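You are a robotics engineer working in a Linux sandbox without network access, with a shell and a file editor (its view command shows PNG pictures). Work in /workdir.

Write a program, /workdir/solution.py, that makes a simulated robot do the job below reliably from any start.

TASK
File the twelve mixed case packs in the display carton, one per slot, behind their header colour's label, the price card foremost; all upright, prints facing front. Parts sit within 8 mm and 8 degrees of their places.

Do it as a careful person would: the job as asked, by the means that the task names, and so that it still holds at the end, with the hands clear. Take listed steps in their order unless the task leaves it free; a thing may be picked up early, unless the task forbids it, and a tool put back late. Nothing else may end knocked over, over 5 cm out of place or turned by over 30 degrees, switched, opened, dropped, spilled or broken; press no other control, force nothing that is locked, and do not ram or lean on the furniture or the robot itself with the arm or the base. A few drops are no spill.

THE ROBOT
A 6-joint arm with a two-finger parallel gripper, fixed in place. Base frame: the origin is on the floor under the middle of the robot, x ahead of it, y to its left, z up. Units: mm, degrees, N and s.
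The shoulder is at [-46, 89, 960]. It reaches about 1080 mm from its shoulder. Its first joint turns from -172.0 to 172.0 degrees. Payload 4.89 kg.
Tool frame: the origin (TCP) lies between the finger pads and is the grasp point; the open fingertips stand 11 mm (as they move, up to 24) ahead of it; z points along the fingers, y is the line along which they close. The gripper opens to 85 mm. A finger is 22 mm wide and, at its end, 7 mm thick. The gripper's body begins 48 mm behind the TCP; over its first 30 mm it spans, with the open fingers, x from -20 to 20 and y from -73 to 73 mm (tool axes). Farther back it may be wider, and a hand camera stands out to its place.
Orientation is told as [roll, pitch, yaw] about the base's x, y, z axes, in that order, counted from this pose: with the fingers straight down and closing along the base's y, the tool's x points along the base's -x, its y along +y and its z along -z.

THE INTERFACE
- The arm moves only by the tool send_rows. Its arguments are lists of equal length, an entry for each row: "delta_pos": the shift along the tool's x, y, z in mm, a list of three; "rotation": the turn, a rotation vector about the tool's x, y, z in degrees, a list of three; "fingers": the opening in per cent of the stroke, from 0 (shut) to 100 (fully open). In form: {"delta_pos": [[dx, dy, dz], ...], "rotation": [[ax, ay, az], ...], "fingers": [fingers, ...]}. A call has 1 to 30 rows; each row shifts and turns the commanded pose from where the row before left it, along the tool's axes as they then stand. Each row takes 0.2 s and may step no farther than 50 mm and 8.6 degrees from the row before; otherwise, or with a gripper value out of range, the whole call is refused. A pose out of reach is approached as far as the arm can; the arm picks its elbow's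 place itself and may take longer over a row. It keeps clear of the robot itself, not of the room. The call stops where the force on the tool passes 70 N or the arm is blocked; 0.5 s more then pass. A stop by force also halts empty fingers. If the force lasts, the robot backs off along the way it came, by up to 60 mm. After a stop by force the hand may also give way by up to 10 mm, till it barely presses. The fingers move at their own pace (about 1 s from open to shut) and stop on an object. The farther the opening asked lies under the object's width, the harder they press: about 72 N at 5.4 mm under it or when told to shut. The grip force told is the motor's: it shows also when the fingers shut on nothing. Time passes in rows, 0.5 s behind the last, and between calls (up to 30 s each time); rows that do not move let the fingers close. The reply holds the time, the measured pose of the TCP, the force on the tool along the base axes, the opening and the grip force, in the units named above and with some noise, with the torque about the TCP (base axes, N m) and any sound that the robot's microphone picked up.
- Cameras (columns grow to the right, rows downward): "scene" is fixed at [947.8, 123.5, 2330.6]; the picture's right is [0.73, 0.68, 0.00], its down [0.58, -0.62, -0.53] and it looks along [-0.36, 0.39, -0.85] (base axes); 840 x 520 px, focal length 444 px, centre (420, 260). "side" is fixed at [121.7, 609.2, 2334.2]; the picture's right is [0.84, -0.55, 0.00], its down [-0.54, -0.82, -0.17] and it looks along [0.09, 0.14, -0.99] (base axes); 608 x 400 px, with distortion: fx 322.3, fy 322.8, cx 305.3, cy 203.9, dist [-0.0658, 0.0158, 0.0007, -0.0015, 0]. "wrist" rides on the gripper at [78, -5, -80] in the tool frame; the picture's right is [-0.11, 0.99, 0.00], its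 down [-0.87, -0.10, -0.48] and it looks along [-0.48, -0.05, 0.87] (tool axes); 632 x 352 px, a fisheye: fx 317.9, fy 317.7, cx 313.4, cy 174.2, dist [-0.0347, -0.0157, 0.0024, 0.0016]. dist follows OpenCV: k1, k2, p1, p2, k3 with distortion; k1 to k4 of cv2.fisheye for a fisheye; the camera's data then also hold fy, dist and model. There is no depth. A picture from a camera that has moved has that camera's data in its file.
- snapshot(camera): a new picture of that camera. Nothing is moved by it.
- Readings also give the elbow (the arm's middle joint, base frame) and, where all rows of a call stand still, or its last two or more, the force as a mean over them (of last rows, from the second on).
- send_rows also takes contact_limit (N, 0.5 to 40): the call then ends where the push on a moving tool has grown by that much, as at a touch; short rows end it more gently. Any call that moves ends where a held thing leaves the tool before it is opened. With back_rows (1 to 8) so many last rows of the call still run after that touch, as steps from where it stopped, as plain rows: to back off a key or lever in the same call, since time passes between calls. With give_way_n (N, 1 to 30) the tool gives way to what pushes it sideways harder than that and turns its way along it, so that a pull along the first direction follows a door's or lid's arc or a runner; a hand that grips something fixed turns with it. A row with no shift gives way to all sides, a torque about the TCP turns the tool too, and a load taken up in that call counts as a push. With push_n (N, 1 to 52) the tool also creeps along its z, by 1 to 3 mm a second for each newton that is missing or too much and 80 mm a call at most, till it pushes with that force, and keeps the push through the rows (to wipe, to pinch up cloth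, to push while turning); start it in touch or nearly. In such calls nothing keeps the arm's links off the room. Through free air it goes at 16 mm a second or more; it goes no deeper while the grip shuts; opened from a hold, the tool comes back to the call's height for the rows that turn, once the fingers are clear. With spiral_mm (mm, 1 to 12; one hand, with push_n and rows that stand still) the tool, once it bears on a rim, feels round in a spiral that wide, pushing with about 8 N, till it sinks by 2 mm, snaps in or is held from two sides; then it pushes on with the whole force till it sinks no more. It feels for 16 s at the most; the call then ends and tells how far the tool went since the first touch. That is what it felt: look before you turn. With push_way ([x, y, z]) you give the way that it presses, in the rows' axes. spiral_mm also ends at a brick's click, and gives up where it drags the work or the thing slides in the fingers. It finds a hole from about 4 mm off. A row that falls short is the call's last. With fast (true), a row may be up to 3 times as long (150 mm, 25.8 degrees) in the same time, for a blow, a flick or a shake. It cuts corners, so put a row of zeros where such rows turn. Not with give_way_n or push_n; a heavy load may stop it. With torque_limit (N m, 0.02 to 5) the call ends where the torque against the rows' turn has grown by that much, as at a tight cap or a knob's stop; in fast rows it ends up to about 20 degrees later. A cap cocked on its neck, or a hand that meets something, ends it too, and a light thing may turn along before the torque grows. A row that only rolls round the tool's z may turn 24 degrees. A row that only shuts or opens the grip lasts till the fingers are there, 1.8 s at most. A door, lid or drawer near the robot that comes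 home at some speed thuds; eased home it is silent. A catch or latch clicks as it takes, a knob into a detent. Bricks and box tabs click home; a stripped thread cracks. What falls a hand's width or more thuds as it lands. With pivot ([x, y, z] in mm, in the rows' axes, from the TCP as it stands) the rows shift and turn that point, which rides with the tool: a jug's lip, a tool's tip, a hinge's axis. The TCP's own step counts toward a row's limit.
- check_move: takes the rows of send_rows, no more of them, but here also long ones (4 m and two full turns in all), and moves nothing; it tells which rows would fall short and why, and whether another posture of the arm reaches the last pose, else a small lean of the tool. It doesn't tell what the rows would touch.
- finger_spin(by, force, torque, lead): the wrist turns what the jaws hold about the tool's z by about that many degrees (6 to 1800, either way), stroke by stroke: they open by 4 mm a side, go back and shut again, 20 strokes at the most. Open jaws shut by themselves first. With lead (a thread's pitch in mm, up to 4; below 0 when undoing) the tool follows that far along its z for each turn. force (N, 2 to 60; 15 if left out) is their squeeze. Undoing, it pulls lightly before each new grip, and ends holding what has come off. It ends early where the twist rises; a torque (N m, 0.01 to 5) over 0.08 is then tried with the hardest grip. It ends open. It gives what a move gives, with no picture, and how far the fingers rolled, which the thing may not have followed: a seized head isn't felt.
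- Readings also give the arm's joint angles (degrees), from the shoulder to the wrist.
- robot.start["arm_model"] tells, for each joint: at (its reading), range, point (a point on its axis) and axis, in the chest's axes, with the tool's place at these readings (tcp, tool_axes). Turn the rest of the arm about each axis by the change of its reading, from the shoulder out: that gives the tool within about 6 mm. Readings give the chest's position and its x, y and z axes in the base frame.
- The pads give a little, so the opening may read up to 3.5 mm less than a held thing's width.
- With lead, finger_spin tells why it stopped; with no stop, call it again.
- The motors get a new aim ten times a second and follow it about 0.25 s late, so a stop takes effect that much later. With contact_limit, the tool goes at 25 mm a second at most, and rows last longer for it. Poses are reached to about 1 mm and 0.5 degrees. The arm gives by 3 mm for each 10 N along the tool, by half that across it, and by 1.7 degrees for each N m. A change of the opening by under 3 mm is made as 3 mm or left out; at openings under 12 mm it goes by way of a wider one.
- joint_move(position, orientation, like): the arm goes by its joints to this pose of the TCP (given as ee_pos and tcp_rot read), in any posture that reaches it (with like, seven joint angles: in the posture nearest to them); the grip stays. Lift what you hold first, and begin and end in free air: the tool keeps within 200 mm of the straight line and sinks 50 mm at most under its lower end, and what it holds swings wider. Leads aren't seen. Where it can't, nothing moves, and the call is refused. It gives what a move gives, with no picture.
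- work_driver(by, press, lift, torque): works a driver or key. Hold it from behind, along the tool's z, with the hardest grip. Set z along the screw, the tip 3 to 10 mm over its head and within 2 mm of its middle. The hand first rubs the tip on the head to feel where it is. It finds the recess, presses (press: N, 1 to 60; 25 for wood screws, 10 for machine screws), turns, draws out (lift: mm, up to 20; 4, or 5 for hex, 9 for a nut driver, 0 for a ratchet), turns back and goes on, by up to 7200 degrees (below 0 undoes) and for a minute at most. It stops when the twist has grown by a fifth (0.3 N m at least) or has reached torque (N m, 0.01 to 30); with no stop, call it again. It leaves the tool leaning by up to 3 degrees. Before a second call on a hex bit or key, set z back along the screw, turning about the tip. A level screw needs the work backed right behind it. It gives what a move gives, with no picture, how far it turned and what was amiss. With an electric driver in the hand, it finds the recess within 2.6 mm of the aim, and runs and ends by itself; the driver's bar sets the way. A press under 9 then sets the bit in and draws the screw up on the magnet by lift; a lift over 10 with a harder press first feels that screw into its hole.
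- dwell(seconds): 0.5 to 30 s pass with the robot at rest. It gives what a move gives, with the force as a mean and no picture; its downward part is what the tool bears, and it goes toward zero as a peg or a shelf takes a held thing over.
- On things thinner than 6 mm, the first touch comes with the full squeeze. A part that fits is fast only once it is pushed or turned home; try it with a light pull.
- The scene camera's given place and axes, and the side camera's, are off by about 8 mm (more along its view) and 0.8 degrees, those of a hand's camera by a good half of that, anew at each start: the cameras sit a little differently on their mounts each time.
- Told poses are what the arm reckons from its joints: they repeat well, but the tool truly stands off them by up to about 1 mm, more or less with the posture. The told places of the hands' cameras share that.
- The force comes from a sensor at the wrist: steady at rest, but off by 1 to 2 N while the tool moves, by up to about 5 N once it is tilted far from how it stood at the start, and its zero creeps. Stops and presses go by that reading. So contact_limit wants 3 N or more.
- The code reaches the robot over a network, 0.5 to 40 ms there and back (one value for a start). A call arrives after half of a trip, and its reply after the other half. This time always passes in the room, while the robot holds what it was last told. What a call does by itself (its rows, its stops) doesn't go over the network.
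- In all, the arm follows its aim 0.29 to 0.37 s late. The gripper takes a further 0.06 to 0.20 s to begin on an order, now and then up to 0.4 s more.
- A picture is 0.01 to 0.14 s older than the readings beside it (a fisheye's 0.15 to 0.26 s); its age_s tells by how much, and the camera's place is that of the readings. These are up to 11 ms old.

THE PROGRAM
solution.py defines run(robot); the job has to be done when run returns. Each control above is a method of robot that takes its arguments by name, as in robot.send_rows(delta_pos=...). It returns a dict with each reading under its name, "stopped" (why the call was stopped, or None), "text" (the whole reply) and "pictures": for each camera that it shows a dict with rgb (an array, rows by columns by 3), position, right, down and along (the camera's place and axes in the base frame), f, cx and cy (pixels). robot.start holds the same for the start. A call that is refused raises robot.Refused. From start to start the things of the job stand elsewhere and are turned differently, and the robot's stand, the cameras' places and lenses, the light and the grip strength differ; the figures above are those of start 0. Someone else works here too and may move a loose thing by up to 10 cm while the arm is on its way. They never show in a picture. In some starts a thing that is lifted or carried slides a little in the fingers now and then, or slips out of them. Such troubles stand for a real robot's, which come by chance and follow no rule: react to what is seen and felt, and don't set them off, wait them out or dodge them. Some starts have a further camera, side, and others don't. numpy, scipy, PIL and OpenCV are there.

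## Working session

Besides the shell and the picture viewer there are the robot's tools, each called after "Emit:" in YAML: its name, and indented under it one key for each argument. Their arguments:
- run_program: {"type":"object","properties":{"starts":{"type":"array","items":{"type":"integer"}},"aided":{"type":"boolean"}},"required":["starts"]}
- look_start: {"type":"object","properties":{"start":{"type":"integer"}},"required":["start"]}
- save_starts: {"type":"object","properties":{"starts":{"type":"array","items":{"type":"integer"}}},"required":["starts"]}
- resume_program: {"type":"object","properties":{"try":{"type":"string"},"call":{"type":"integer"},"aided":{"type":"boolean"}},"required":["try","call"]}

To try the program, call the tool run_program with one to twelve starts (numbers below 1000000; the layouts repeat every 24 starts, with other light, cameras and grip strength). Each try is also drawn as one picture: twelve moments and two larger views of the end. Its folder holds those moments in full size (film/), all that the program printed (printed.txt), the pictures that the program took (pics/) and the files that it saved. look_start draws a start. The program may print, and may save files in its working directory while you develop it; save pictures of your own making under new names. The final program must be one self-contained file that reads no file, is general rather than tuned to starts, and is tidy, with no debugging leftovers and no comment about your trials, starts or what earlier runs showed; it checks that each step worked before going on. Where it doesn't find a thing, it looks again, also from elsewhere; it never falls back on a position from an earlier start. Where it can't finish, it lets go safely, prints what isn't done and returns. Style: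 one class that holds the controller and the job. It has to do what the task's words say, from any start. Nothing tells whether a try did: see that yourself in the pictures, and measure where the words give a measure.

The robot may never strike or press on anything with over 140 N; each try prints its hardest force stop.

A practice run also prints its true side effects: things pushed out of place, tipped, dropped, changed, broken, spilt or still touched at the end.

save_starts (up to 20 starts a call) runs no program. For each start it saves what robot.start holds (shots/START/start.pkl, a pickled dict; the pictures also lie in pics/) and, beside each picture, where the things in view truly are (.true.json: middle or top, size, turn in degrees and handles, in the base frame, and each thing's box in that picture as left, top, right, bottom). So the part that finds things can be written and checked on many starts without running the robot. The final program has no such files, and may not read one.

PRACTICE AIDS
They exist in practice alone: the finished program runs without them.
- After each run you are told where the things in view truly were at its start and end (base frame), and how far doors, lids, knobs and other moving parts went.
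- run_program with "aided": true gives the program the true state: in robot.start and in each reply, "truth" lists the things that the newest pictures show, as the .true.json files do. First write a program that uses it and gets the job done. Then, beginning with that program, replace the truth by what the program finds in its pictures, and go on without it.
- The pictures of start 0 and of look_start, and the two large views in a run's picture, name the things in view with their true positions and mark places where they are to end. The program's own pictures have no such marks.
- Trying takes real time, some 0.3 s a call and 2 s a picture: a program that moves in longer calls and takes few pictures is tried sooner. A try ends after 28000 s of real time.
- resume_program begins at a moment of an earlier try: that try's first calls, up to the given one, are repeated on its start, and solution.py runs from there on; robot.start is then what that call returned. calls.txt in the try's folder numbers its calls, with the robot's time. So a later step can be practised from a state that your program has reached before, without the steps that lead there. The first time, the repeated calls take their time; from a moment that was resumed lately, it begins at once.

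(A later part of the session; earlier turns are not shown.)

View /workdir/tmp/s.png

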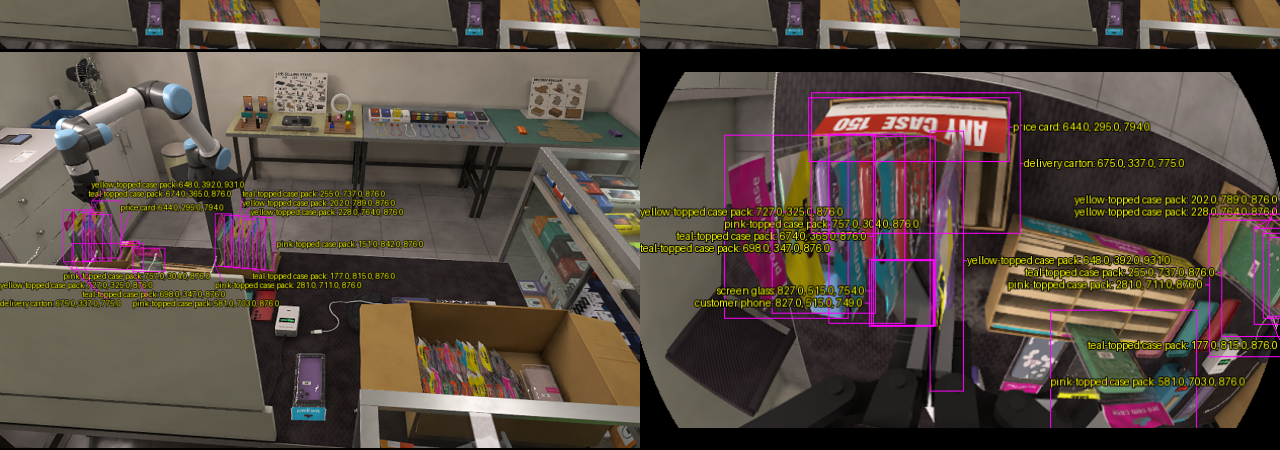

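```bash
cd /workdir && wc -l src/*.py && cat build.sh && cat src/a_head.py src/b_arm.py
```

```text
  125 src/a_head.py
   96 src/b_arm.py
   76 src/c_cam.py
  163 src/d_carton.py
  114 src/e_survey.py
  224 src/f_job.py
    3 src/z_end.py
  801 total
#!/bin/bash
cd /workdir; cat src/*.py > core.py
if [ "$1" = final ]; then cp core.py solution.py; else (cat core.py; echo "TRACE=$(cat trace.txt)"; cat debug.py) > solution.py; fi
python3 -c "import solution"
"""Files twelve case packs and the price card in the display carton.

The cartons are loose, so the hand camera measures them anew before every grasp and every
insertion, by fitting a model of their edges to the picture. A carton's frame has its origin
on the counter under its middle, x to the right as seen from its front, and y to its back.
Lengths of the goods are nominal: they are multiplied by the scale that the survey measures.
A tool pose is [x, y, z, yaw, lean, tilt]: lean is across the pads, tilt is along them.
"""
from types import SimpleNamespace

import cv2
import numpy as np
from scipy.optimize import least_squares
from scipy.spatial.transform import Rotation

UP = np.array([0.0, 0.0, 1.0])
FINGERS_DOWN = np.diag([-1.0, 1.0, -1.0])
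STROKE = 85.0
REACH_MARGIN = 10.0
GOOD_FIT = 0.5

FLOOR, RIB_TOP, WALL_TOP, POCKET_TOP = 5.0, 53.0, 57.0, 32.0
PACK = np.array([101.5, 12.0, 234.0])
CARD = np.array([199.0, 3.0, 90.0])
PACK_GRIP, CARD_GRIP = 221.0, 90.0
HOVER = 74.0
HEADER = (198.0, 226.0)
COLUMNS = (-108.0, 0.0, 108.0)
ROWS = (55.5, 23.5, -8.5, -40.5)
CARD_ROW = -66.0
DELIVERY_SLOTS = (-85.0, -51.0, -17.0, 17.0, 51.0, 85.0)
DELIVERY_ROW, POCKET_ROW = 17.5, -66.3
HUES = {"yellow": (46.0, 66.0), "teal": (172.0, 204.0), "pink": (294.0, 336.0)}


def frame(yaw):
    """Rows: the x, y and z axes of an upright frame turned by yaw."""
    c, s = np.cos(np.radians(yaw)), np.sin(np.radians(yaw))
    return np.array([[c, s, 0.0], [-s, c, 0.0], [0.0, 0.0, 1.0]])


def wrap(angle):
    return (angle + 180.0) % 360.0 - 180.0


def same_place(one, other):
    return np.abs(one - other).max() < 5.0


def tool_axes(pose):
    """Columns: the tool's axes in the base frame."""
    turn = Rotation.from_euler("ZXY", [pose[3], pose[4], -pose[5]], degrees=True)
    return turn.as_matrix() @ FINGERS_DOWN


def lattice(xs, ys, zs):
    return np.stack(np.meshgrid(xs, ys, zs, indexing="ij"), -1).reshape(-1, 3).astype(float)


def edge_points(strips):
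    """Samples the edges of cardboard strips, given as (axis across, from, to, height, spans).

    Returns the points, the directions towards their strips' bright tops, and which strips are thin.
    """
    points, inward, thin = [], [], []
    for axis, low, high, z, spans in strips:
        for offset, sign in ((low, 1.0), (high, -1.0)):
            for start, end in spans if offset is not None else ():
                count = max(1, round((end - start) / (7.0 if axis else 4.0)))
                for along in start + (np.arange(count) + 0.5) * (end - start) / count:
                    points.append([along, offset, z] if axis else [offset, along, z])
                    inward.append(sign * np.eye(3)[axis])
                    thin.append(int(None not in (low, high) and high - low < 4.0))
    return np.array(points), np.array(inward), np.array(thin)


def footprint(x, y):
    sides, ends = [(3.0 - y, y - 3.0)], [(3.0 - x, x - 3.0)]
    return [(0, -x, None, 0.0, sides), (0, None, x, 0.0, sides), (1, -y, None, 0.0, ends)]


def display_edges():
    bays = [(x - 45.0, x + 45.0) for x in COLUMNS]
    gaps = [(y - 6.0, y + 6.0) for y in ROWS]
    card_gap = [(CARD_ROW - 1.0, CARD_ROW + 1.0)]
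    strips = [(0, x - 1.6, x + 1.6, WALL_TOP, [(-72, 72)]) for x in (-162.5, 162.5)]
    strips += [(1, y - 1.6, y + 1.6, WALL_TOP, [(-156, 156)]) for y in (-78.6, 77.6)]
    strips += [(0, x - 1.6, x + 1.6, RIB_TOP + 2.0, gaps) for x in (-54.0, 54.0)]
    strips += [(1, y + 9.6, y + 22.4, RIB_TOP, bays) for y in ROWS[1:]]
    strips += [(1, -61.0, -50.0, RIB_TOP, bays), (1, 65.1, None, RIB_TOP, bays),
               (1, None, -70.9, RIB_TOP, [(-92, 92)]),
               (0, None, -101.2, RIB_TOP, card_gap), (0, 101.2, None, RIB_TOP, card_gap)]
    return edge_points(strips + footprint(163.8, 79.6))


def delivery_edges():
    strips = [(0, x - 1.6, x + 1.6, WALL_TOP, [(-33, 67)]) for x in (-108.0, 108.0)]
    strips += [(1, y - 1.6, y + 1.6, WALL_TOP, [(-105, 105)]) for y in (-36.9, 71.9)]
    strips += [(0, x + 9.4, x + 24.6, RIB_TOP, [(-33, 63)]) for x in DELIVERY_SLOTS[:-1]]
    strips += [(0, x - 4.6, x + 4.6, RIB_TOP, [(-33, 63)]) for x in (-99.0, 99.0)]
    strips += [(1, y - 1.7, y + 1.7, POCKET_TOP, [(-100, 100)]) for y in (-71.7, -60.9)]
    return edge_points(strips + footprint(109.3, 73.4))


class Filer:
    """The arm's controller and the filing job."""

    def __init__(self, robot):
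        self.robot = robot
        self.reading = robot.start
        self.pose = np.zeros(6)
        self.note(robot.start)
        self.opening = STROKE
        self.arm = self.arm_lengths(robot.start)
        picture = robot.start["pictures"]["wrist"]
        axes = tool_axes(self.pose)
        self.eye = (picture["position"] - self.pose[:3]) @ axes
        self.squint = np.degrees(np.arcsin(-(picture["along"] @ axes)[0]))
        self.mount_error = np.zeros(6)
        self.bloom = np.array([0.1, 0.3])
        self.scale = 1.0
        self.display = None
        self.deliveries = []
        self.held = None

    # ---------------------------------------------------------------- the arm

    @staticmethod
    def arm_lengths(start):
        model = start["arm_model"]
        point, axis = np.array(model["point"]), np.array(model["axis"])

        def link(a, b):
            return np.linalg.norm(np.cross(point[b] - point[a], axis[1]))

        hand = (np.array(model["tcp"]) - point[5]) @ axis[6]
        return SimpleNamespace(
            root=point[0] + start["chest position"], length=link(1, 3) + link(3, 4),
            offset=(point[5] - point[0]) @ axis[1], wrist=(point[5] - point[6]) @ axis[5],
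            hand=hand)

    def reaches(self, pose):
        fingers = tool_axes(pose)[:, 2]
        wrist = pose[:3] - self.arm.hand * fingers - self.arm.root
        swing = np.arctan2(wrist[1], wrist[0]) - np.arcsin(self.arm.offset / np.hypot(*wrist[:2]))
        normal = np.array([-np.sin(swing), np.cos(swing), 0.0])
        back = np.cross(normal, fingers)
        end = wrist + self.arm.wrist * back / np.linalg.norm(back) - self.arm.offset * normal
        return np.linalg.norm(end) <= self.arm.length - REACH_MARGIN

    def note(self, reading):
        """Takes over a reply's pose; the yaw stays continuous, which keeps the wrist unwound."""
        self.reading = reading
        turn = Rotation.from_euler("xyz", reading["tcp_rot"], degrees=True)
        yaw, lean, tilt = turn.as_euler("ZXY", degrees=True)
        yaw = self.pose[3] + wrap(yaw - self.pose[3])
        self.pose = np.array([*reading["ee_pos"], yaw, lean, -tilt])

    def move(self, *poses, step=40.0, settle=3, **limits):
        """Goes through the poses in straight lines. False if the move was stopped."""
        shifts, turns, here = [], [], self.pose
        for goal in poses:
            way = goal - here
            count = int(max(np.linalg.norm(way[:3]) / step, np.abs(way[3:]).sum() / 8.0)) + 1
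            for _ in range(count):
                axes, here = tool_axes(here), here + way / count
                shifts.append((way[:3] @ axes / count).tolist())
                turn = Rotation.from_matrix(axes.T @ tool_axes(here))
                turns.append(turn.as_rotvec(degrees=True).tolist())
        shifts += [[0.0] * 3] * settle
        turns += [[0.0] * 3] * settle
        for first in range(0, len(shifts), 30):
            rows = slice(first, first + 30)
            self.note(self.robot.send_rows(
                delta_pos=shifts[rows], rotation=turns[rows],
                fingers=[100.0 * self.opening / STROKE] * len(shifts[rows]), **limits))
            if self.reading["stopped"]:
                return False
        return True

    def shifted(self, shift, pose=None):
        return (self.pose if pose is None else pose) + np.r_[shift, 0.0, 0.0, 0.0]

    def trim(self, pose, point=(0.0, 0.0, 0.0)):
        """Corrects what a move left over, for a point given in the tool frame."""
        goal = pose[:3] + tool_axes(pose) @ point
        for _ in range(3):
            miss = goal - self.pose[:3] - tool_axes(self.pose) @ point
            if np.abs(pose - self.pose)[3:].max() > 0.35:
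                self.move(pose, settle=2)
            elif np.hypot(*miss[:2]) > 0.45:
                self.move(self.shifted(miss), settle=2)
            else:
                break

    def set_fingers(self, opening):
        self.opening = opening
        self.move(settle=2)

    def clear_height(self):
        """The TCP's height at which the empty hand passes over standing packs."""
        return self.display.place[2] + (FLOOR + PACK[2]) * self.scale + 42.0

    def rise(self):
        goal = self.shifted(UP * (self.clear_height() - self.pose[2]))
        if goal[2] > self.pose[2] + 5.0:
            self.move(goal, step=30.0, settle=0)

    def viewpoint(self, eye, target, yaw):
        """A reachable pose over the packs, with the camera near eye and facing the target."""
        eye = np.array(eye, float)
        while True:
            sight = frame(yaw) @ (target - eye)
            tilt = np.degrees(np.arctan2(sight[0], -sight[2])) - self.squint
            pose = np.array([0.0, 0.0, 0.0, yaw, 0.0, np.clip(tilt, -25.0, 30.0)])
            pose[:3] = eye - tool_axes(pose) @ self.eye
            pose[2] = max(pose[2], self.clear_height())
            if self.reaches(pose):
                return pose
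            eye[:2] *= 0.99
```

```bash
cd /workdir && cat src/c_cam.py src/d_carton.py
```

```text
    # ---------------------------------------------------------------- pictures

    @staticmethod
    def develop(picture):
        """A picture with its colour cast taken out, and its camera's data."""
        rgb = picture["rgb"].astype(np.float32) + 1.0
        sample = rgb[::3, ::3].reshape(-1, 3)
        sample = sample[(sample.min(1) > 70) & (sample.max(1) < 245)]
        gain = np.ones(3, np.float32)
        for limit in (1.4, 1.2):
            grey = sample[(sample * gain).max(1) < limit * (sample * gain).min(1)]
            if len(grey) > 200:
                gain = np.median(grey.mean(1, keepdims=True) / grey, axis=0)
        rgb = cv2.GaussianBlur(rgb * gain, (0, 0), 0.5)
        axes = Rotation.from_matrix(np.array([picture[k] for k in ("right", "down", "along")]).T)
        return SimpleNamespace(
            rgb=rgb, position=np.array(picture["position"], float), axes=axes.as_matrix(),
            focal=np.array([picture["f"], picture.get("fy", picture["f"])]),
            centre=np.array([picture["cx"], picture["cy"]]),
            fisheye=picture.get("model") == "fisheye", dist=picture.get("dist", np.zeros(5)))

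    def look(self, pose=None, camera="wrist"):
        if pose is not None and not self.move(pose):
            raise RuntimeError("the arm was stopped on its way to a viewpoint")
        view = self.develop(self.robot.snapshot(camera=camera)["pictures"][camera])
        view.hand = self.hand_boxes()
        return view

    def camera(self, view):
        """The camera's place and axes, corrected for its mount."""
        turn = cv2.Rodrigues(np.radians(self.mount_error[3:]))[0]
        return view.position + view.axes @ self.mount_error[:3], view.axes @ turn

    def project(self, view, points):
        position, axes = self.camera(view)
        ray = (points - position) @ axes
        off_axis = np.hypot(ray[..., 0], ray[..., 1]) + 1e-9
        angle = np.minimum(np.arctan2(off_axis, ray[..., 2]), 1.3)
        k = view.dist
        if view.fisheye:
            radius = angle * np.polyval([k[3], k[2], k[1], k[0], 1.0], angle ** 2)
        else:
            radius = np.tan(angle) * np.polyval([k[4], k[1], k[0], 1.0], np.tan(angle) ** 2)
        return ray[..., :2] * (radius / off_axis)[..., None] * view.focal + view.centre

    @staticmethod
    def sample(image, pixels, method=cv2.INTER_LINEAR):
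        grid = pixels.reshape(len(pixels), -1, 2).astype(np.float32)
        return cv2.remap(image, grid, None, method).reshape(pixels.shape[:-1] + image.shape[2:])

    @staticmethod
    def in_picture(view, pixels):
        size = np.array(view.rgb.shape[1::-1])
        inside = (pixels > 4).all(-1) & (pixels < size - 5).all(-1)
        if view.fisheye:
            inside &= np.linalg.norm((pixels - view.centre) / view.focal, axis=-1) < 1.0
        return inside

    @staticmethod
    def hsv(rgb):
        flat = cv2.cvtColor(np.maximum(rgb, 0.0).reshape(-1, 1, 3), cv2.COLOR_RGB2HSV)
        return np.moveaxis(flat.reshape(rgb.shape), -1, 0)

    def is_cardboard(self, rgb):
        """Brown, or so bright that the picture's clipping has bleached it."""
        hue, saturation, value = self.hsv(rgb)
        brown = (np.abs(hue - 37.0) < 16.0) & (saturation > 0.12) & (value > 25)
        bleached = (value > 232) & ((np.abs(hue - 50.0) < 25.0) | (saturation < 0.12))
        return (brown | bleached) & (saturation < 0.72)

    def has_colour(self, rgb, colour):
        hue, saturation, value = self.hsv(rgb)
        low, high = HUES[colour]
        vivid = (saturation > (0.6 if colour == "yellow" else 0.5)) & (value > 50)
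        return (hue > low) & (hue < high) & vivid

    # ---------------------------------------------------------------- cartons

    @staticmethod
    def new_carton(name, edges, place, pack_slots, card_row):
        """A carton at place [x, y, z, yaw]; its packs' slots are listed in working order."""
        carton = SimpleNamespace(name=name, edges=edges, place=np.array(place, float))
        layout = [(x, y, turn, PACK) for x, y, turn in pack_slots] + [(0.0, card_row, 0.0, CARD)]
        carton.slots = [SimpleNamespace(carton=carton, x=x, y=y, turn=turn, size=size, kind="card",
                                        full=False, checked=False) for x, y, turn, size in layout]
        *carton.packs, carton.card = carton.slots
        return carton

    def on_carton(self, carton, points):
        return carton.place[:3] + self.scale * np.asarray(points, float) @ frame(carton.place[3])

    @staticmethod
    def slot_yaw(slot):
        return slot.carton.place[3] + slot.turn

    def in_slot(self, slot, points=(0.0, 0.0, 0.0)):
        """Places points of a thing (along, across, up from the middle of its foot) in a slot."""
        foot = self.on_carton(slot.carton, [slot.x, slot.y, FLOOR])
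        return foot + self.scale * np.asarray(points, float) @ frame(self.slot_yaw(slot))

    def standing(self):
        return [s for carton in [self.display, *self.deliveries] for s in carton.slots if s.full]

    def visible(self, view, points, ignore=None):
        """Which points are in the picture and hidden neither by goods nor by the fingers."""
        boxes = [(self.in_slot(slot, UP * slot.size[2] / 2), frame(self.slot_yaw(slot)),
                  self.scale * slot.size / 2 + [0.0, 0.015 * slot.size[2], 0.0])
                 for slot in self.standing() if slot is not ignore]
        boxes += view.hand
        eye = self.camera(view)[0]
        seen = self.in_picture(view, self.project(view, points))
        for middle, axes, half in boxes:
            start, way = (points - middle) @ axes.T, (eye - points) @ axes.T + 1e-9
            near, far = (-half - start) / way, (half - start) / way
            enter, leave = np.minimum(near, far).max(1), np.maximum(near, far).min(1)
            seen &= np.maximum(enter, 0.0) >= np.minimum(leave, 1.0)
        return seen

    def visible_edges(self, view, carton):
        points, inward, _ = carton.edges
        places = self.on_carton(carton, points)
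        outside = ((places - self.camera(view)[0]) @ frame(carton.place[3]).T * inward).sum(1)
        return self.visible(view, places) & ((points[:, 2] > 0.0) | (outside > 30.0))

    def hand_boxes(self):
        """The fingers and what they hold, each as (middle, axes, half size)."""
        axes, gap = tool_axes(self.pose).T, self.reading["grip_width"] / 2
        tip = 24.0 - 13.0 * (2 * gap / STROKE) ** 2
        boxes = [(self.pose[:3] + np.array([0.0, side * (gap + half[1]), tip - back]) @ axes, axes,
                  np.array(half)) for side in (-1, 1)
                 for back, half in ((19.0, [12.0, 6.0, 20.0]), (65.0, [20.0, 20.0, 33.0]))]
        if self.held is not None:
            half = self.scale * self.held.size / 2
            own = self.held.axes @ axes
            boxes.append((self.pose[:3] + self.held.foot @ axes + half[2] * own[2], own, half))
        return boxes

    def match_edges(self, view, carton, width):
        """Finds the carton's edges within width pixels of where its place puts them."""
        seen = self.visible_edges(view, carton)
        if seen.sum() < 20:
            return None
        points, inward, thin = (part[seen] for part in carton.edges)
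        pixels, ahead, inside = (self.project(view, self.on_carton(carton, points + shift))
                                 for shift in (0.0, np.cross(UP, inward), inward))
        along = (ahead - pixels) / np.linalg.norm(ahead - pixels, axis=1, keepdims=True)
        normal = along[:, ::-1] * [-1.0, 1.0]
        normal *= np.sign((normal * (inside - pixels)).sum(1, keepdims=True))
        offsets = np.arange(-width - 1.0, width + 1.01, 0.25)
        line = pixels[:, None] + offsets[:, None] * normal[:, None]
        profile = sum(self.sample(view.rgb, line + k * along[:, None], cv2.INTER_CUBIC)
                      for k in (-1.0, 0.0, 1.0)) / 3.0
        light = profile @ [0.35, 0.6, 0.05]
        slope = light[:, 4:] - light[:, :-4]
        before, peak, after = slope[:, :-2], slope[:, 1:-1], slope[:, 2:]
        merit = peak * (peak > before) * (peak >= after) * self.is_cardboard(profile[:, 6:])
        merit *= np.exp(-0.5 * (offsets[3:-3] / width) ** 2)
        best = np.arange(len(points)), merit.argmax(1)
        bend = np.minimum((before - 2 * peak + after)[best], -1e-6)
        shift = offsets[3:-3][best[1]] + 0.125 * (before - after)[best] / bend
        found = merit[best] > 6.0
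        return SimpleNamespace(view=view, carton=carton, points=points[found], normal=normal[found],
                               pixels=(pixels + shift[:, None] * normal)[found],
                               thin=thin[found], found=found, crosswise=inward[:, 0] != 0)

    def misfit(self, match):
        """In pixels, less the bloom by which blur widens a bright strip."""
        pixels = self.project(match.view, self.on_carton(match.carton, match.points))
        return ((pixels - match.pixels) * match.normal).sum(1) - self.bloom[match.thin]

    def fit_carton(self, view, carton, free=(0, 1, 3)):
        """Pulls the carton's place onto the picture. Returns the share of edges that agree."""
        free = list(free)
        for width in (4.0, 2.5, 1.5):
            match = self.match_edges(view, carton, width)
            if match is None:
                return 0.0
            start = carton.place[free]

            def residuals(change):
                carton.place[free] = start + change
                return np.r_[self.misfit(match), 0.05 * change]

            residuals(least_squares(residuals, np.zeros(len(free)), loss="cauchy",
                                    f_scale=width / 4.0, max_nfev=15).x)
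        agree = np.zeros(len(match.found))
        agree[match.found] = np.abs(self.misfit(match)) < 0.7
        shares = [agree[kind].sum() / (kind.sum() + 4.0)
                  for kind in (match.crosswise, ~match.crosswise)]
        return float(np.sqrt(shares[0] * shares[1]))

    def search_carton(self, view, carton, radius, turn, heights=(0.0,)):
        """Tries all places around the present one and keeps the one that fits best."""
        cell, origin = 2.5, carton.place.copy()
        points, inward, _ = carton.edges
        seen = self.visible_edges(view, carton)
        chosen = np.flatnonzero(seen if seen.sum() > 60 and len(heights) == 1 else seen | True)
        chosen = chosen[::1 + len(chosen) // 200]
        points, inward = points[chosen], inward[chosen]
        across = np.abs(inward).argmax(1)
        weights = 1.0 / (np.bincount(across, minlength=2)[across] + 20.0)
        levels = np.where(points[:, 2] > POCKET_TOP, (RIB_TOP + WALL_TOP) / 2, points[:, 2])
        cells = np.round(points[:, :2] / cell).astype(int)
        border, half = np.abs(cells).max(0) + 1, int(radius / cell)
        xs, ys = (cell * np.arange(-half - b, half + b + 1) for b in border)
        bright = np.sqrt(view.rgb[..., 0]) * self.is_cardboard(view.rgb)
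        guesses = []
        for height in heights:
            for yaw in np.arange(-turn, turn + 1.0, 2.5):
                carton.place = origin + [0.0, 0.0, height, yaw]
                slopes = {}
                for level in set(levels):
                    plane = lattice(xs, ys, level).reshape(len(xs), len(ys), 3)
                    top = self.sample(bright, self.project(view, self.on_carton(carton, plane)))
                    slopes[level] = np.tanh(np.gradient(cv2.GaussianBlur(top, (0, 0), 0.7)))
                score = np.zeros((2 * half + 1,) * 2, np.float32)
                for (i, j), level, axis, weight in zip(cells + border, levels, across,
                                                       weights * inward.sum(1)):
                    score += float(weight) * slopes[level][axis, i:i + len(score), j:j + len(score)]
                for _ in range(3):
                    i, j = np.unravel_index(score.argmax(), score.shape)
                    middle = self.on_carton(carton, [cell * (i - half), cell * (j - half), 0.0])
                    guesses.append((score[i, j], np.r_[middle, carton.place[3]]))
                    score[max(i - 2, 0):i + 3, max(j - 2, 0):j + 3] = -np.inf
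        guesses.sort(key=lambda guess: -guess[0])
        fits = []
        for carton.place in [origin.copy()] + [place for _, place in guesses[:10]]:
            quality = self.fit_carton(view, carton, (0, 1, 3) if len(heights) == 1 else range(4))
            fits.append((quality + 0.1 * same_place(carton.place, origin), quality, carton.place))
        _, quality, place = max(fits, key=lambda fit: fit[0])
        carton.place = place if quality >= GOOD_FIT else origin
        return quality

    def locate(self, view, carton):
        """Updates the carton's place from a picture. True if it is seen where it was expected."""
        before = carton.place.copy()
        found = self.search_carton(view, carton, 160.0, 40.0) >= GOOD_FIT
        return found and same_place(carton.place, before)
```

```bash
cd /workdir && cat src/e_survey.py src/f_job.py src/z_end.py
```

```text
    # ---------------------------------------------------------------- survey

    def likely_bearing(self):
        """The direction, within reach, in which the fixed cameras see all header colours."""
        bearings = np.arange(-180.0, 180.0)
        rays = np.array([frame(bearing)[0] for bearing in bearings])
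        ring = rays[:, None] * np.arange(450.0, 980.0, 4.0)[:, None] + UP * self.arm.root[2]
        votes = np.zeros(len(bearings))
        for name, picture in self.robot.start["pictures"].items():
            if name != "wrist":
                view = self.develop(picture)
                blur = 40.0 * view.focal[0] / np.linalg.norm(view.position - self.arm.root)
                mix = np.min([cv2.GaussianBlur(np.float32(self.has_colour(view.rgb, colour)),
                                               (0, 0), blur) for colour in HUES], axis=0)
                votes += self.sample(mix, self.project(view, ring)).sum(1)
        window = np.exp(-0.5 * (wrap(bearings[:, None] - bearings) / 40.0) ** 2)
        return bearings[(np.sqrt(votes) @ window).argmax()]

    def find_display(self):
        """Looks down from high above, in the likeliest direction first."""
        height = max(self.pose[2], self.arm.root[2] + 200.0)
        self.move(self.shifted(UP * (height - self.pose[2])), settle=0)
        first = self.likely_bearing()
        for swing, radius in ((0, 580), (-25, 580), (25, 580), (0, 680), (-55, 520), (55, 520)):
            bearing = np.clip(first + swing, -150.0, 150.0)
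            outward = frame(bearing)[0]
            start = np.degrees(np.arctan2(self.pose[1], self.pose[0]))
            arc = [np.r_[radius * frame(b)[0] + UP * height, b, 0.0, 24.0 - self.squint]
                   for b in np.linspace(start, bearing, 2 + int(abs(bearing - start) / 30.0))[1:]]
            self.move(*arc)
            place = np.r_[(radius + 160.0) * outward + UP * (height - 410.0), bearing - 90.0]
            self.display = self.new_carton("display carton", display_edges(), place,
                                           [(x, y, 0.0) for y in ROWS for x in COLUMNS], CARD_ROW)
            heights = np.arange(-75.0, 76.0, 25.0)
            if self.search_carton(self.look(), self.display, 280.0, 45.0, heights) >= GOOD_FIT:
                return
        raise RuntimeError("the display carton was not found")

    def view_of(self, carton, eye, target, turn=0.0):
        """Looks at a carton; eye and target are in its frame, turn counts from straight on."""
        return self.look(self.viewpoint(self.on_carton(carton, eye), self.on_carton(carton, target),
                                        carton.place[3] + 90.0 + turn))

    def calibrate(self):
        """Finds the camera's mounting error, the counter's height and the scale of the goods."""
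        display, views, matches = self.display, [], []
        for eye, turn in (([0, -40, 340], 0), ([-130, -30, 350], -90), ([-170, -190, 320], -40),
                          ([130, -30, 350], 90), ([170, -190, 320], 40), ([0, -290, 310], 0)):
            view = self.view_of(display, eye, [0.0, 10.0, WALL_TOP], turn)
            if self.search_carton(view, display, 60.0, 5.0, (-20.0, 0.0, 20.0)) >= GOOD_FIT:
                views.append(view)
                matches.append(self.match_edges(view, display, 1.5))
        if len(views) < 5:
            return None
        for width in (2.0, 1.5, 1.5):
            start = np.r_[self.mount_error, display.place, 100.0 * self.scale, self.bloom]

            def residuals(change):
                values = start + change
                self.mount_error, display.place = values[:6], values[6:10]
                self.scale, self.bloom = values[10] / 100.0, values[11:]
                prior = self.mount_error / [5.0, 5.0, 10.0, 0.5, 0.5, 0.5]
                return np.concatenate([prior] + [self.misfit(match) for match in matches])

            residuals(least_squares(residuals, 0.0 * start, loss="soft_l1", f_scale=0.3).x)
            worst = max(np.median(np.abs(self.misfit(match))) for match in matches)
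            if worst > 0.8:
                return None
            matches = [self.match_edges(view, display, width) for view in views]
        return views

    def colour_shares(self, views, points, ignore=None):
        """For each header colour, the share of the visible points that show it."""
        rgb = np.concatenate([self.sample(view.rgb, self.project(view, points))
                              [self.visible(view, points, ignore)] for view in views])
        return {c: self.has_colour(rgb, c).mean() if len(rgb) else 0.0 for c in HUES}

    def read_labels(self, views):
        """Gives each column the colour of the label on the display's front."""
        for x in COLUMNS:
            label = lattice(x + np.arange(-40.0, 41.0, 4.0), -80.0, np.arange(12.0, 46.0, 3.0))
            shares = self.colour_shares(views[-1:], self.on_carton(self.display, label))
            for slot in self.display.packs:
                if slot.x == x:
                    slot.kind = max(shares, key=shares.get)
        return {slot.kind for slot in self.display.packs} == set(HUES)

    def find_carton(self, carton):
        """Looks for a carton from above, till two pictures agree on its place."""
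        for x, y, z in 2 * ((-95, -70, 370), (95, -70, 370), (-130, -150, 400), (130, -150, 400)):
            if self.locate(self.view_of(carton, [x, y, z], [x, 0.0, WALL_TOP]), carton):
                return
        raise RuntimeError(f"the {carton.name} was not found")

    def survey(self):
        for _ in range(3):
            self.mount_error, self.scale = np.zeros(6), 1.0
            self.find_display()
            views = self.calibrate()
            if views and self.read_labels(views):
                break
        else:
            raise RuntimeError("the display carton could not be measured")
        for side in (-1.0, 1.0):
            place = np.r_[self.on_carton(self.display, [310.0 * side, 0, 0]), self.display.place[3]]
            slots = [(side * x, DELIVERY_ROW, 90.0) for x in DELIVERY_SLOTS]
            carton = self.new_carton("delivery carton", delivery_edges(), place, slots, POCKET_ROW)
            for slot in carton.slots:
                slot.full = True
            self.deliveries.append(carton)
            self.find_carton(carton)
            carton.card.full = self.inspect(carton.card) is not None


    # ---------------------------------------------------------------- reading the goods

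    def header_colour(self, views, slot):
        header = lattice(np.arange(-42.0, 43.0, 3.0), 0.0, np.arange(*HEADER, 2.0))
        shares = self.colour_shares(views, self.in_slot(slot, header), slot)
        colour = max(shares, key=shares.get)
        return colour if shares[colour] > 0.4 else None

    def face_colours(self, view, slot, half_width, low, high):
        face = self.in_slot(slot, lattice(np.arange(-half_width, half_width, 2.0), 0.0,
                                          np.arange(low, high, 2.0)))
        seen = self.visible(view, face, slot)
        return self.sample(view.rgb, self.project(view, face))[seen if seen.any() else ~seen]

    def read_pack(self, slot, attempt):
        """Looks at a pack's free side: the print is coloured, the back is grey."""
        distance = (175.0, 210.0, 150.0)[attempt]
        if slot.carton is self.display:
            side, eye, turn = 1.0, [slot.x, slot.y - distance, 345.0], 0.0
        else:
            side = np.sign(slot.carton.packs[0].x)
            eye, turn = [slot.x + distance * side, -115.0 + 30.0 * attempt, 345.0], 50.0 * side
        view = self.view_of(slot.carton, eye, [slot.x, slot.y, 130.0], turn)
        colour, rgb = self.header_colour([view], slot), self.face_colours(view, slot, 28, 90, 165)
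        printed = np.mean((self.hsv(rgb)[1] > 0.2) & ~self.is_cardboard(rgb))
        if colour is None or (attempt < 2 and 0.2 < printed < 0.5):
            return None
        return colour, 0.0 if (printed > 0.35) == (side > 0) else 180.0

    def read_card(self, slot, attempt):
        """Looks for the card's red heading, from the front and at last from behind."""
        side = np.sign(slot.carton.packs[0].x)
        eye, turn = (([0, -280, 320], 0), ([40 * side, -230, 340], 0),
                     ([220 * side, 0, 340], 90 * side))[attempt]
        view = self.view_of(slot.carton, eye, [0.0, -20.0, CARD[2]], turn)
        hue, saturation, _ = self.hsv(self.face_colours(view, slot, 96, 56, 88))
        if np.mean((np.abs(wrap(hue)) < 16.0) & (saturation > 0.35)) < 0.2:
            return None
        return "card", 180.0 if turn else 0.0

    def inspect(self, slot):
        """The kind of thing in a slot and by how much it is turned in it, or None."""
        self.opening = STROKE
        for attempt in range(3):
            if attempt == 1:
                self.find_carton(slot.carton)
            seen = (self.read_card if slot is slot.carton.card else self.read_pack)(slot, attempt)
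            if seen is not None:
                return seen
        return None

    # ---------------------------------------------------------------- handling

    def is_holding(self):
        return self.opening == 0.0 and 0.8 < self.reading["grip_width"] < 6.0

    @staticmethod
    def lift_height(slot):
        """How far the foot of a slot's thing has to be up to travel sideways."""
        if slot is slot.carton.card:
            return PACK[2] + 20.0
        return CARD[2] + 18.0 if slot.carton.card.full else HOVER

    @staticmethod
    def grip_point(slot):
        """The middle of the top edge; beside a pack's end, as near to it as the hand gets."""
        if slot is not slot.carton.card:
            return np.array([0.0, 0.0, PACK_GRIP])
        side = np.sign(slot.carton.packs[0].x)
        room = [side * pack.x + 48.0 for pack in slot.carton.packs if pack.full and pack.turn]
        return np.array([side * max([0.0] + room), 0.0, CARD_GRIP])

    def grasp(self, slot):
        """Takes what stands in the slot. False if that failed or the carton has been moved."""
        is_card, grip = slot is slot.carton.card, self.grip_point(slot)
        x = slot.x + grip[0]
        for aside in (0.0, 2.5, -2.5, 5.0, -5.0):
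            self.opening = 18.0 if is_card else 34.0 * self.scale - 7.0
            view = self.view_of(slot.carton, [x, slot.y - 80, 350], [x, slot.y + 10, WALL_TOP])
            if not self.locate(view, slot.carton):
                self.find_carton(slot.carton)
                return False
            pose = np.r_[self.in_slot(slot, grip + [0.0, aside, 0.0]), self.slot_yaw(slot), 0, 0]
            lift = UP * self.lift_height(slot) * self.scale
            while pose[5] < 25.0 and not (is_card or self.reaches(self.shifted(lift, pose))):
                pose[5] += 1.0
            above = self.shifted(UP * 42.0, pose)
            self.move(self.shifted(UP * (self.clear_height() - pose[2]), pose), settle=0)
            if self.move(above, contact_limit=4.0):
                self.trim(above)
                if self.move(pose, step=3.0, settle=1, contact_limit=3.5) and self.close_on(slot):
                    return True
            self.rise()
        return False

    def close_on(self, slot):
        """Shuts the fingers and notes how the thing sits in them."""
        foot = (self.in_slot(slot) - self.pose[:3]) @ tool_axes(self.pose) * [1.0, 0.0, 1.0]
        opening, tilt = self.opening, self.pose[5]
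        self.set_fingers(0.0)
        if not self.is_holding():
            self.set_fingers(opening)
            return False
        self.held = SimpleNamespace(size=slot.size, foot=foot, tilt=tilt,
                                    axes=tool_axes([0.0, 0.0, 0.0, 0.0, 0.0, tilt]))
        slot.full = False
        self.look()
        return True

    def holding_pose(self, foot, yaw):
        """The pose that has the held thing's foot at a point; it leans only as reach demands."""
        inward = np.sign(frame(yaw)[1] @ foot)
        for lean in np.arange(0.0, 15.0, 0.5):
            pose = np.array([0.0, 0.0, 0.0, yaw, inward * lean, self.held.tilt])
            pose[:3] = foot - tool_axes(pose) @ self.held.foot
            if self.reaches(pose):
                break
        return pose

    def held_foot(self):
        return self.pose[:3] + tool_axes(self.pose) @ self.held.foot

    def route(self, source, target, yaw):
        """The foot's places and yaws on the way: the card goes over the packs, a pack in front."""
        stops = [self.in_slot(slot, UP * self.lift_height(slot)) for slot in (source, target)]
        if source is not source.carton.card:
            packs = [slot for carton in (source.carton, target.carton) for slot in carton.packs]
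            corners = [self.in_slot(slot, lattice([-51, 51], [-12, 12], 0)) for slot in packs
                       if slot.full]
            back = frame(self.display.place[3])[1]
            lane = min([stop @ back for stop in stops]
                       + [(corner @ back).min() - 72.0 * self.scale for corner in corners])
            fronts = [-frame(slot.carton.place[3])[1] for slot in (source, target)]
            ends = np.array([stop + front * (lane - stop @ back) / (front @ back)
                             for stop, front in zip(stops, fronts)])
            ends[:, 2] = ends[:, 2].max()
            stops[1:1] = ends
        yaws = np.repeat([self.pose[3], yaw], len(stops) // 2)
        return [*zip(stops, yaws), (self.in_slot(target, UP * HOVER), yaw)]

    def carry(self, source, target, turn):
        lift = (self.in_slot(source, UP * HOVER) - self.held_foot()) * UP
        if not self.move(self.shifted(lift), step=15.0, settle=0):
            return False
        route = self.route(source, target, self.slot_yaw(target) + turn)
        return self.move(*(self.holding_pose(*stop) for stop in route)) and self.is_holding()

    def insert(self, slot, turn):
        """Lowers the held thing into the slot, feeling along it for the mouth."""
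        for along in sorted(np.arange(-6, 7) * 2.2, key=abs):
            self.locate(self.look(), slot.carton)
            poses = [self.holding_pose(self.in_slot(slot, [along, 0.0, z]),
                                       self.slot_yaw(slot) + turn) for z in (HOVER - 8, 42.0, 0.0)]
            self.move(poses[0])
            self.trim(poses[0], self.held.foot)
            for way, step in zip(np.diff(poses, axis=0), (0.9, 2.0)):
                if not self.move(self.pose + way, step=step, settle=0, contact_limit=3.0):
                    break
            if not self.is_holding():
                return False
            if (self.held_foot() - self.in_slot(slot))[2] < 20.0:
                return True
            self.move(self.shifted(UP * (poses[0][2] - self.pose[2])), step=10.0)
        return False

    def release(self):
        self.set_fingers(16.0)
        self.held = None
        self.rise()

    def transfer(self, source, target, turn):
        """Brings the held thing to the target, or else back. A lost one is looked for next."""
        if self.carry(source, target, turn) and self.insert(target, turn):
            target.full = True
        elif self.is_holding() and self.carry(target, source, 0.0) and self.insert(source, 0.0):
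            source.full = True
        elif self.is_holding():
            raise RuntimeError("the held thing goes into neither slot")
        else:
            foot = self.held_foot()
            min(source, target, key=lambda s: np.linalg.norm(self.in_slot(s) - foot)).full = True
        self.release()

    # ---------------------------------------------------------------- the job

    def next_source(self):
        """What was just filed, for a check; else the card's carton, from its inner end on."""
        for slot in self.display.slots:
            if slot.full and not slot.checked:
                return slot
        for carton in sorted(self.deliveries, key=lambda carton: not carton.card.full):
            waiting = [slot for slot in carton.packs if slot.full]
            if carton.card.full and len(waiting) <= 2:
                return carton.card
            if waiting:
                return waiting[0]
        return None

    def file(self, source):
        """Reads what stands in a slot and, unless it is right there, takes it to its place."""
        seen = self.inspect(source)
        if seen is None:
            source.full = False
            return
        kind, turn = seen
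        if source.carton is self.display and seen == (source.kind, 0.0):
            source.checked = True
            return
        free = [s for s in self.display.slots if s.kind == kind and (s is source or not s.full)]
        if not free:
            raise RuntimeError(f"no {kind} slot is free")
        cards = [carton.card for carton in self.deliveries if carton.card.full]
        if cards and kind != "card" and free[0].y < 0.0:
            self.file(cards[0])  # The front rows would leave the hand no room for the card.
        elif self.grasp(source):
            self.transfer(source, free[0], turn)

    def run(self):
        self.survey()
        for _ in range(60):
            source = self.next_source()
            if source is None:
                break
            self.file(source)

def run(robot):
    Filer(robot).run()
```

```bash
cd /workdir && cat debug.py ed.py mkexp.py; ls; ls runs | tail -30
```

```text
# ======== development wrapper ========
import pickle, sys, copy, time as _time, traceback
np.set_printoptions(precision=2, suppress=True, linewidth=200)
class Dbg(Filer):
    def __init__(s, robot):
        s.log=open('log.txt','w'); s.recs=[]; s.truth=robot.start.get('truth',[]); s.ncall=0; s.flags=[]
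        class P:
            def __getattr__(_, n):
                f=getattr(robot,n)
                if n in('start','Refused'): return f
                def g(**k):
                    r=f(**k); s.ncall+=1; s.hook(n,k,r); return r
                return g
        super().__init__(P())
    def say(s,*a): print(*a,file=s.log,flush=True)
    def where(s):
        return '>'.join(f.name for f in traceback.extract_stack()[:-1] if hasattr(Filer,f.name) and f.name not in('run','move','look','view_of'))
    def hook(s,n,k,r):
        if 'truth' in r: s.truth=r['truth']
        if n=='snapshot':
            st={a:b for a,b in s.__dict__.items() if a in('pose','mount_error','bloom','scale','display','deliveries','held','opening')}
            st=copy.deepcopy(st,{id(getattr(s.held,'view',s)):None}); st['reading']={a:b for a,b in s.reading.items() if a not in('pictures','truth')}
            s.recs.append(dict(tag=s.where(),pictures=r['pictures'],truth=r.get('truth'),state=st,call=s.ncall))
            s.say(f'#{s.ncall} pic {len(s.recs)-1}',s.where())
            if s.held is not None and s.truth:
                R=tool_axes(s.pose); h=s.held; mid=h.foot+h.axes[2]*h.size[2]*s.scale/2
                T=[t for t in s.truth if ('topped case' if h.size[2]>100 else 'price') in t['name']]
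                if T:
                    t=min(T,key=lambda t:np.linalg.norm(t['centre']-s.pose[:3]-R@mid))
                    e=h.axes@((t['centre']-s.pose[:3])@R-mid)
                    s.say('   held err',e.round(1),'tilt',t['tilt'],'yaw',round(wrap(t['yaw']-s.pose[3])))
                    if np.abs(e).max()>3: s.flags.append(f'held#{s.ncall}')
        elif 'ee_pos' in r:
            known=('time','mean force','ee_pos','tcp_rot','wrist_force','ft_torque','grip_width','grasp_force','joint angles','elbow','chest position','chest axes',"joints allow a turn about the tool's z of")
            ex=[l[:70 if 'as much' in l else 200] for l in r['text'].split('\n') if l.split(':')[0] not in known]
            if any('as much' not in l and 'so far' not in l for l in ex): s.flags.append(f'text#{s.ncall}')
            s.say(f'  #{s.ncall} mv',s.where().split('>')[-1],r['time'],r['ee_pos'],r['tcp_rot'],r['wrist_force'],r['grip_width'],ex or '')
    def cerr(s,c):
        T=[t for t in s.truth if t['name']==c.name and np.hypot(*(t['centre']-c.place[:3])[:2])<250]
        if not T: return ''
        t=T[0]; return 'err',np.r_[frame(c.place[3])@(c.place[:3]-[*t['centre'][:2],t['foot_top_z'][0]]),c.place[3]-t['yaw']].round(1)
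    def fit_carton(s,v,c,*a):
        q=super().fit_carton(v,c,*a); s.qs=getattr(s,'qs',[])+[(round(q,2),c.place.copy())]; return q
    def search_carton(s,v,c,*a,**k):
        b=c.place.copy(); n=len(getattr(s,'qs',[])); q=super().search_carton(v,c,*a,**k); s.say('   search',c.name[:3],round(q,2),'moved',(c.place-b).round(1),*s.cerr(c),'2nd',max([0]+[x for x,p in s.qs[n:] if abs(p-c.place).max()>5])); return q
    def locate(s,v,c,*a,**k):
        s.qs=[]; b=c.place.copy(); ok=super().locate(v,c,*a,**k)
        if not ok and 'survey' not in s.where(): s.flags.append(f'locate#{s.ncall}')
        return ok
    def calibrate(s):
        r=super().calibrate(); s.say('CAL',bool(r),s.mount_error,s.scale,s.display.place,*s.cerr(s.display),[t['size'] for t in s.truth if 'display' in t['name']],[round(float(np.median(abs(s.misfit(s.match_edges(v,s.display,1.5))))),2) for v in r or []]); return r
    def colour_shares(s,*a,**k):
        r=super().colour_shares(*a,**k); s.say('   shares',s.where().split('>')[-3:-2],{a:round(float(b),2) for a,b in r.items()}); return r
    def face_colours(s,v,slot,*a):
        rgb=super().face_colours(v,slot,*a); h,sa,_=s.hsv(rgb)
        T=[t for t in s.truth if np.linalg.norm(np.array(t.get('centre',0))-s.in_slot(slot,UP*slot.size[2]/2))<12]
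        tr=round(abs(wrap(T[0]['yaw']-s.slot_yaw(slot)))) if T else None
        s.say('   face',*(('card',np.mean((np.abs(wrap(h)) < 16.0) & (sa > 0.35)).round(2)) if slot is slot.carton.card else ('pack',np.mean((sa > 0.2) & ~s.is_cardboard(rgb)).round(2))),len(rgb),'true',tr); return rgb
def _trace(name):
    def f(s,*a,**k):
        r=getattr(Filer,name)(s,*a,**k); s.say('   ->',name,[(x.x,x.y,x.kind) for x in a if hasattr(x,'full')],r if not isinstance(r,SimpleNamespace) else 'obj'); return r
    setattr(Dbg,name,f)
for _n in TRACE:
    if hasattr(Filer,_n): _trace(_n)
def verdict(d):
    d.truth=sum((d.robot.snapshot(camera=c).get('truth') or [] for c in ('scene',)),[])
    if not d.truth or d.display is None: return ''
    D=d.display.place; bad=[]; used=set(); worst=0
    for t in d.truth:
        if 'topped case' in t['name'] or 'price' in t['name']:
            S=[s for s in d.display.slots if s.kind in t['name']]
            s=min(S,key=lambda s:np.linalg.norm(d.in_slot(s,UP*s.size[2]/2)-t['centre']))
            e=np.linalg.norm(d.in_slot(s,UP*s.size[2]/2)-t['centre'])
            if e>7 or abs(wrap(t['yaw']-D[3]))>6 or t['tilt']>6 or id(s) in used: bad.append((t['name'][:5],round(e),round(wrap(t['yaw']-D[3])),t['tilt']))
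            else: used.add(id(s)); worst=max(worst,e)
    return f'VERDICT {"OK" if len(used)==13 else "BAD"} {len(used)} worst {worst:.1f} {bad[:4]}'
def run(robot):
    d=Dbg(robot); v=''
    try:
        d.run(); v=verdict(d)
    except Exception:
        v=traceback.format_exc(); d.say(v); v=v[-150:]
        d.robot.dwell(seconds=1)
        for c in ('wrist','scene','side'): d.robot.snapshot(camera=c)
    d.say(v,d.flags); print(v,d.flags[:12])
    pickle.dump(dict(start=robot.start,recs=d.recs),open('recs.pkl','wb'))
def sub(f,a,b,n=1):
    p='/workdir/'+(f if f.endswith('.py') else f'src/{f}.py');s=open(p).read()
    assert s.count(a)>=1 and (n==0 or s.count(a)==n),(f,s.count(a),a[:60])
    open(p,'w').write(s.replace(a,b))
def func(f,name,new):
    import re
    p=f'/workdir/src/{f}.py';s=open(p).read()
    m=re.search(r'^( *)def '+name+r'\(',s,re.M);ind=m.group(1)
    e=re.search(r'^'+ind+r'(def |@|# ---|class )',s[m.end():],re.M)
    end=m.end()+e.start() if e else len(s)
    open(p,'w').write(s[:m.start()]+(new.strip('\n')+('\n\n' if ind else '\n\n\n') if new else '')+s[end:])
"""mkexp.py RUN PIC EXPFILE : solution.py = core+debug+state of that picture+experiment(d)"""
import sys,pickle,base64,subprocess,zlib
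subprocess.run('./build.sh')
D=pickle.load(open(f'runs/{sys.argv[1]}/recs.pkl','rb')); rec=D['recs'][int(sys.argv[2])]
st=dict(D['start']); st['pictures']={'wrist':{k:v for k,v in st['pictures']['wrist'].items() if k!='rgb'}}
blob=base64.b64encode(zlib.compress(pickle.dumps((st,rec['state'])))).decode()
open('solution.py','a').write(f'''
import base64,zlib
ST,STATE=pickle.loads(zlib.decompress(base64.b64decode("{blob}")))
{open(sys.argv[3]).read()}
def run(robot):
    class Q:
        start=ST
        def __getattr__(s,n): return getattr(robot,n)
    d=Dbg(Q()); d.__dict__.update(STATE); d.display.edges=display_edges()
    for c in d.deliveries: c.edges=delivery_edges()
    v=''
    try: experiment(d); v=verdict(d)
    except Exception: v=traceback.format_exc(); d.say(v); v=v[-200:]
    print(v,d.flags[:12])
    pickle.dump(dict(start=ST,recs=d.recs),open('recs.pkl','wb'))
''')
print('resume at call',rec['call'],rec['tag'])
bench.py
build.sh
core.py
debug.py
dev.py
ed.py
held.py
mkexp.py
modelfit.py
mont.py
moved.py
off.py
p.py
pics
reach.py
runs
sheet.py
shots
show.py
slides.py
solution.py
src
start0
stats.py
t1.py
t2.py
tab.py
tmp
trace.txt
x1.py
006_start17
006_start3
007_start17
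007_start18
007_start23
007_start4
008_start18
008_start4
009_start4
010_start0
010_start1
010_start2
010_start4
010_start5
010_start6
010_start7
010_start8
011_start4
011_start8
012_start1
012_start10
012_start11
012_start12
012_start13
012_start2
012_start3
012_start5
012_start6
012_start9
013_start12
```

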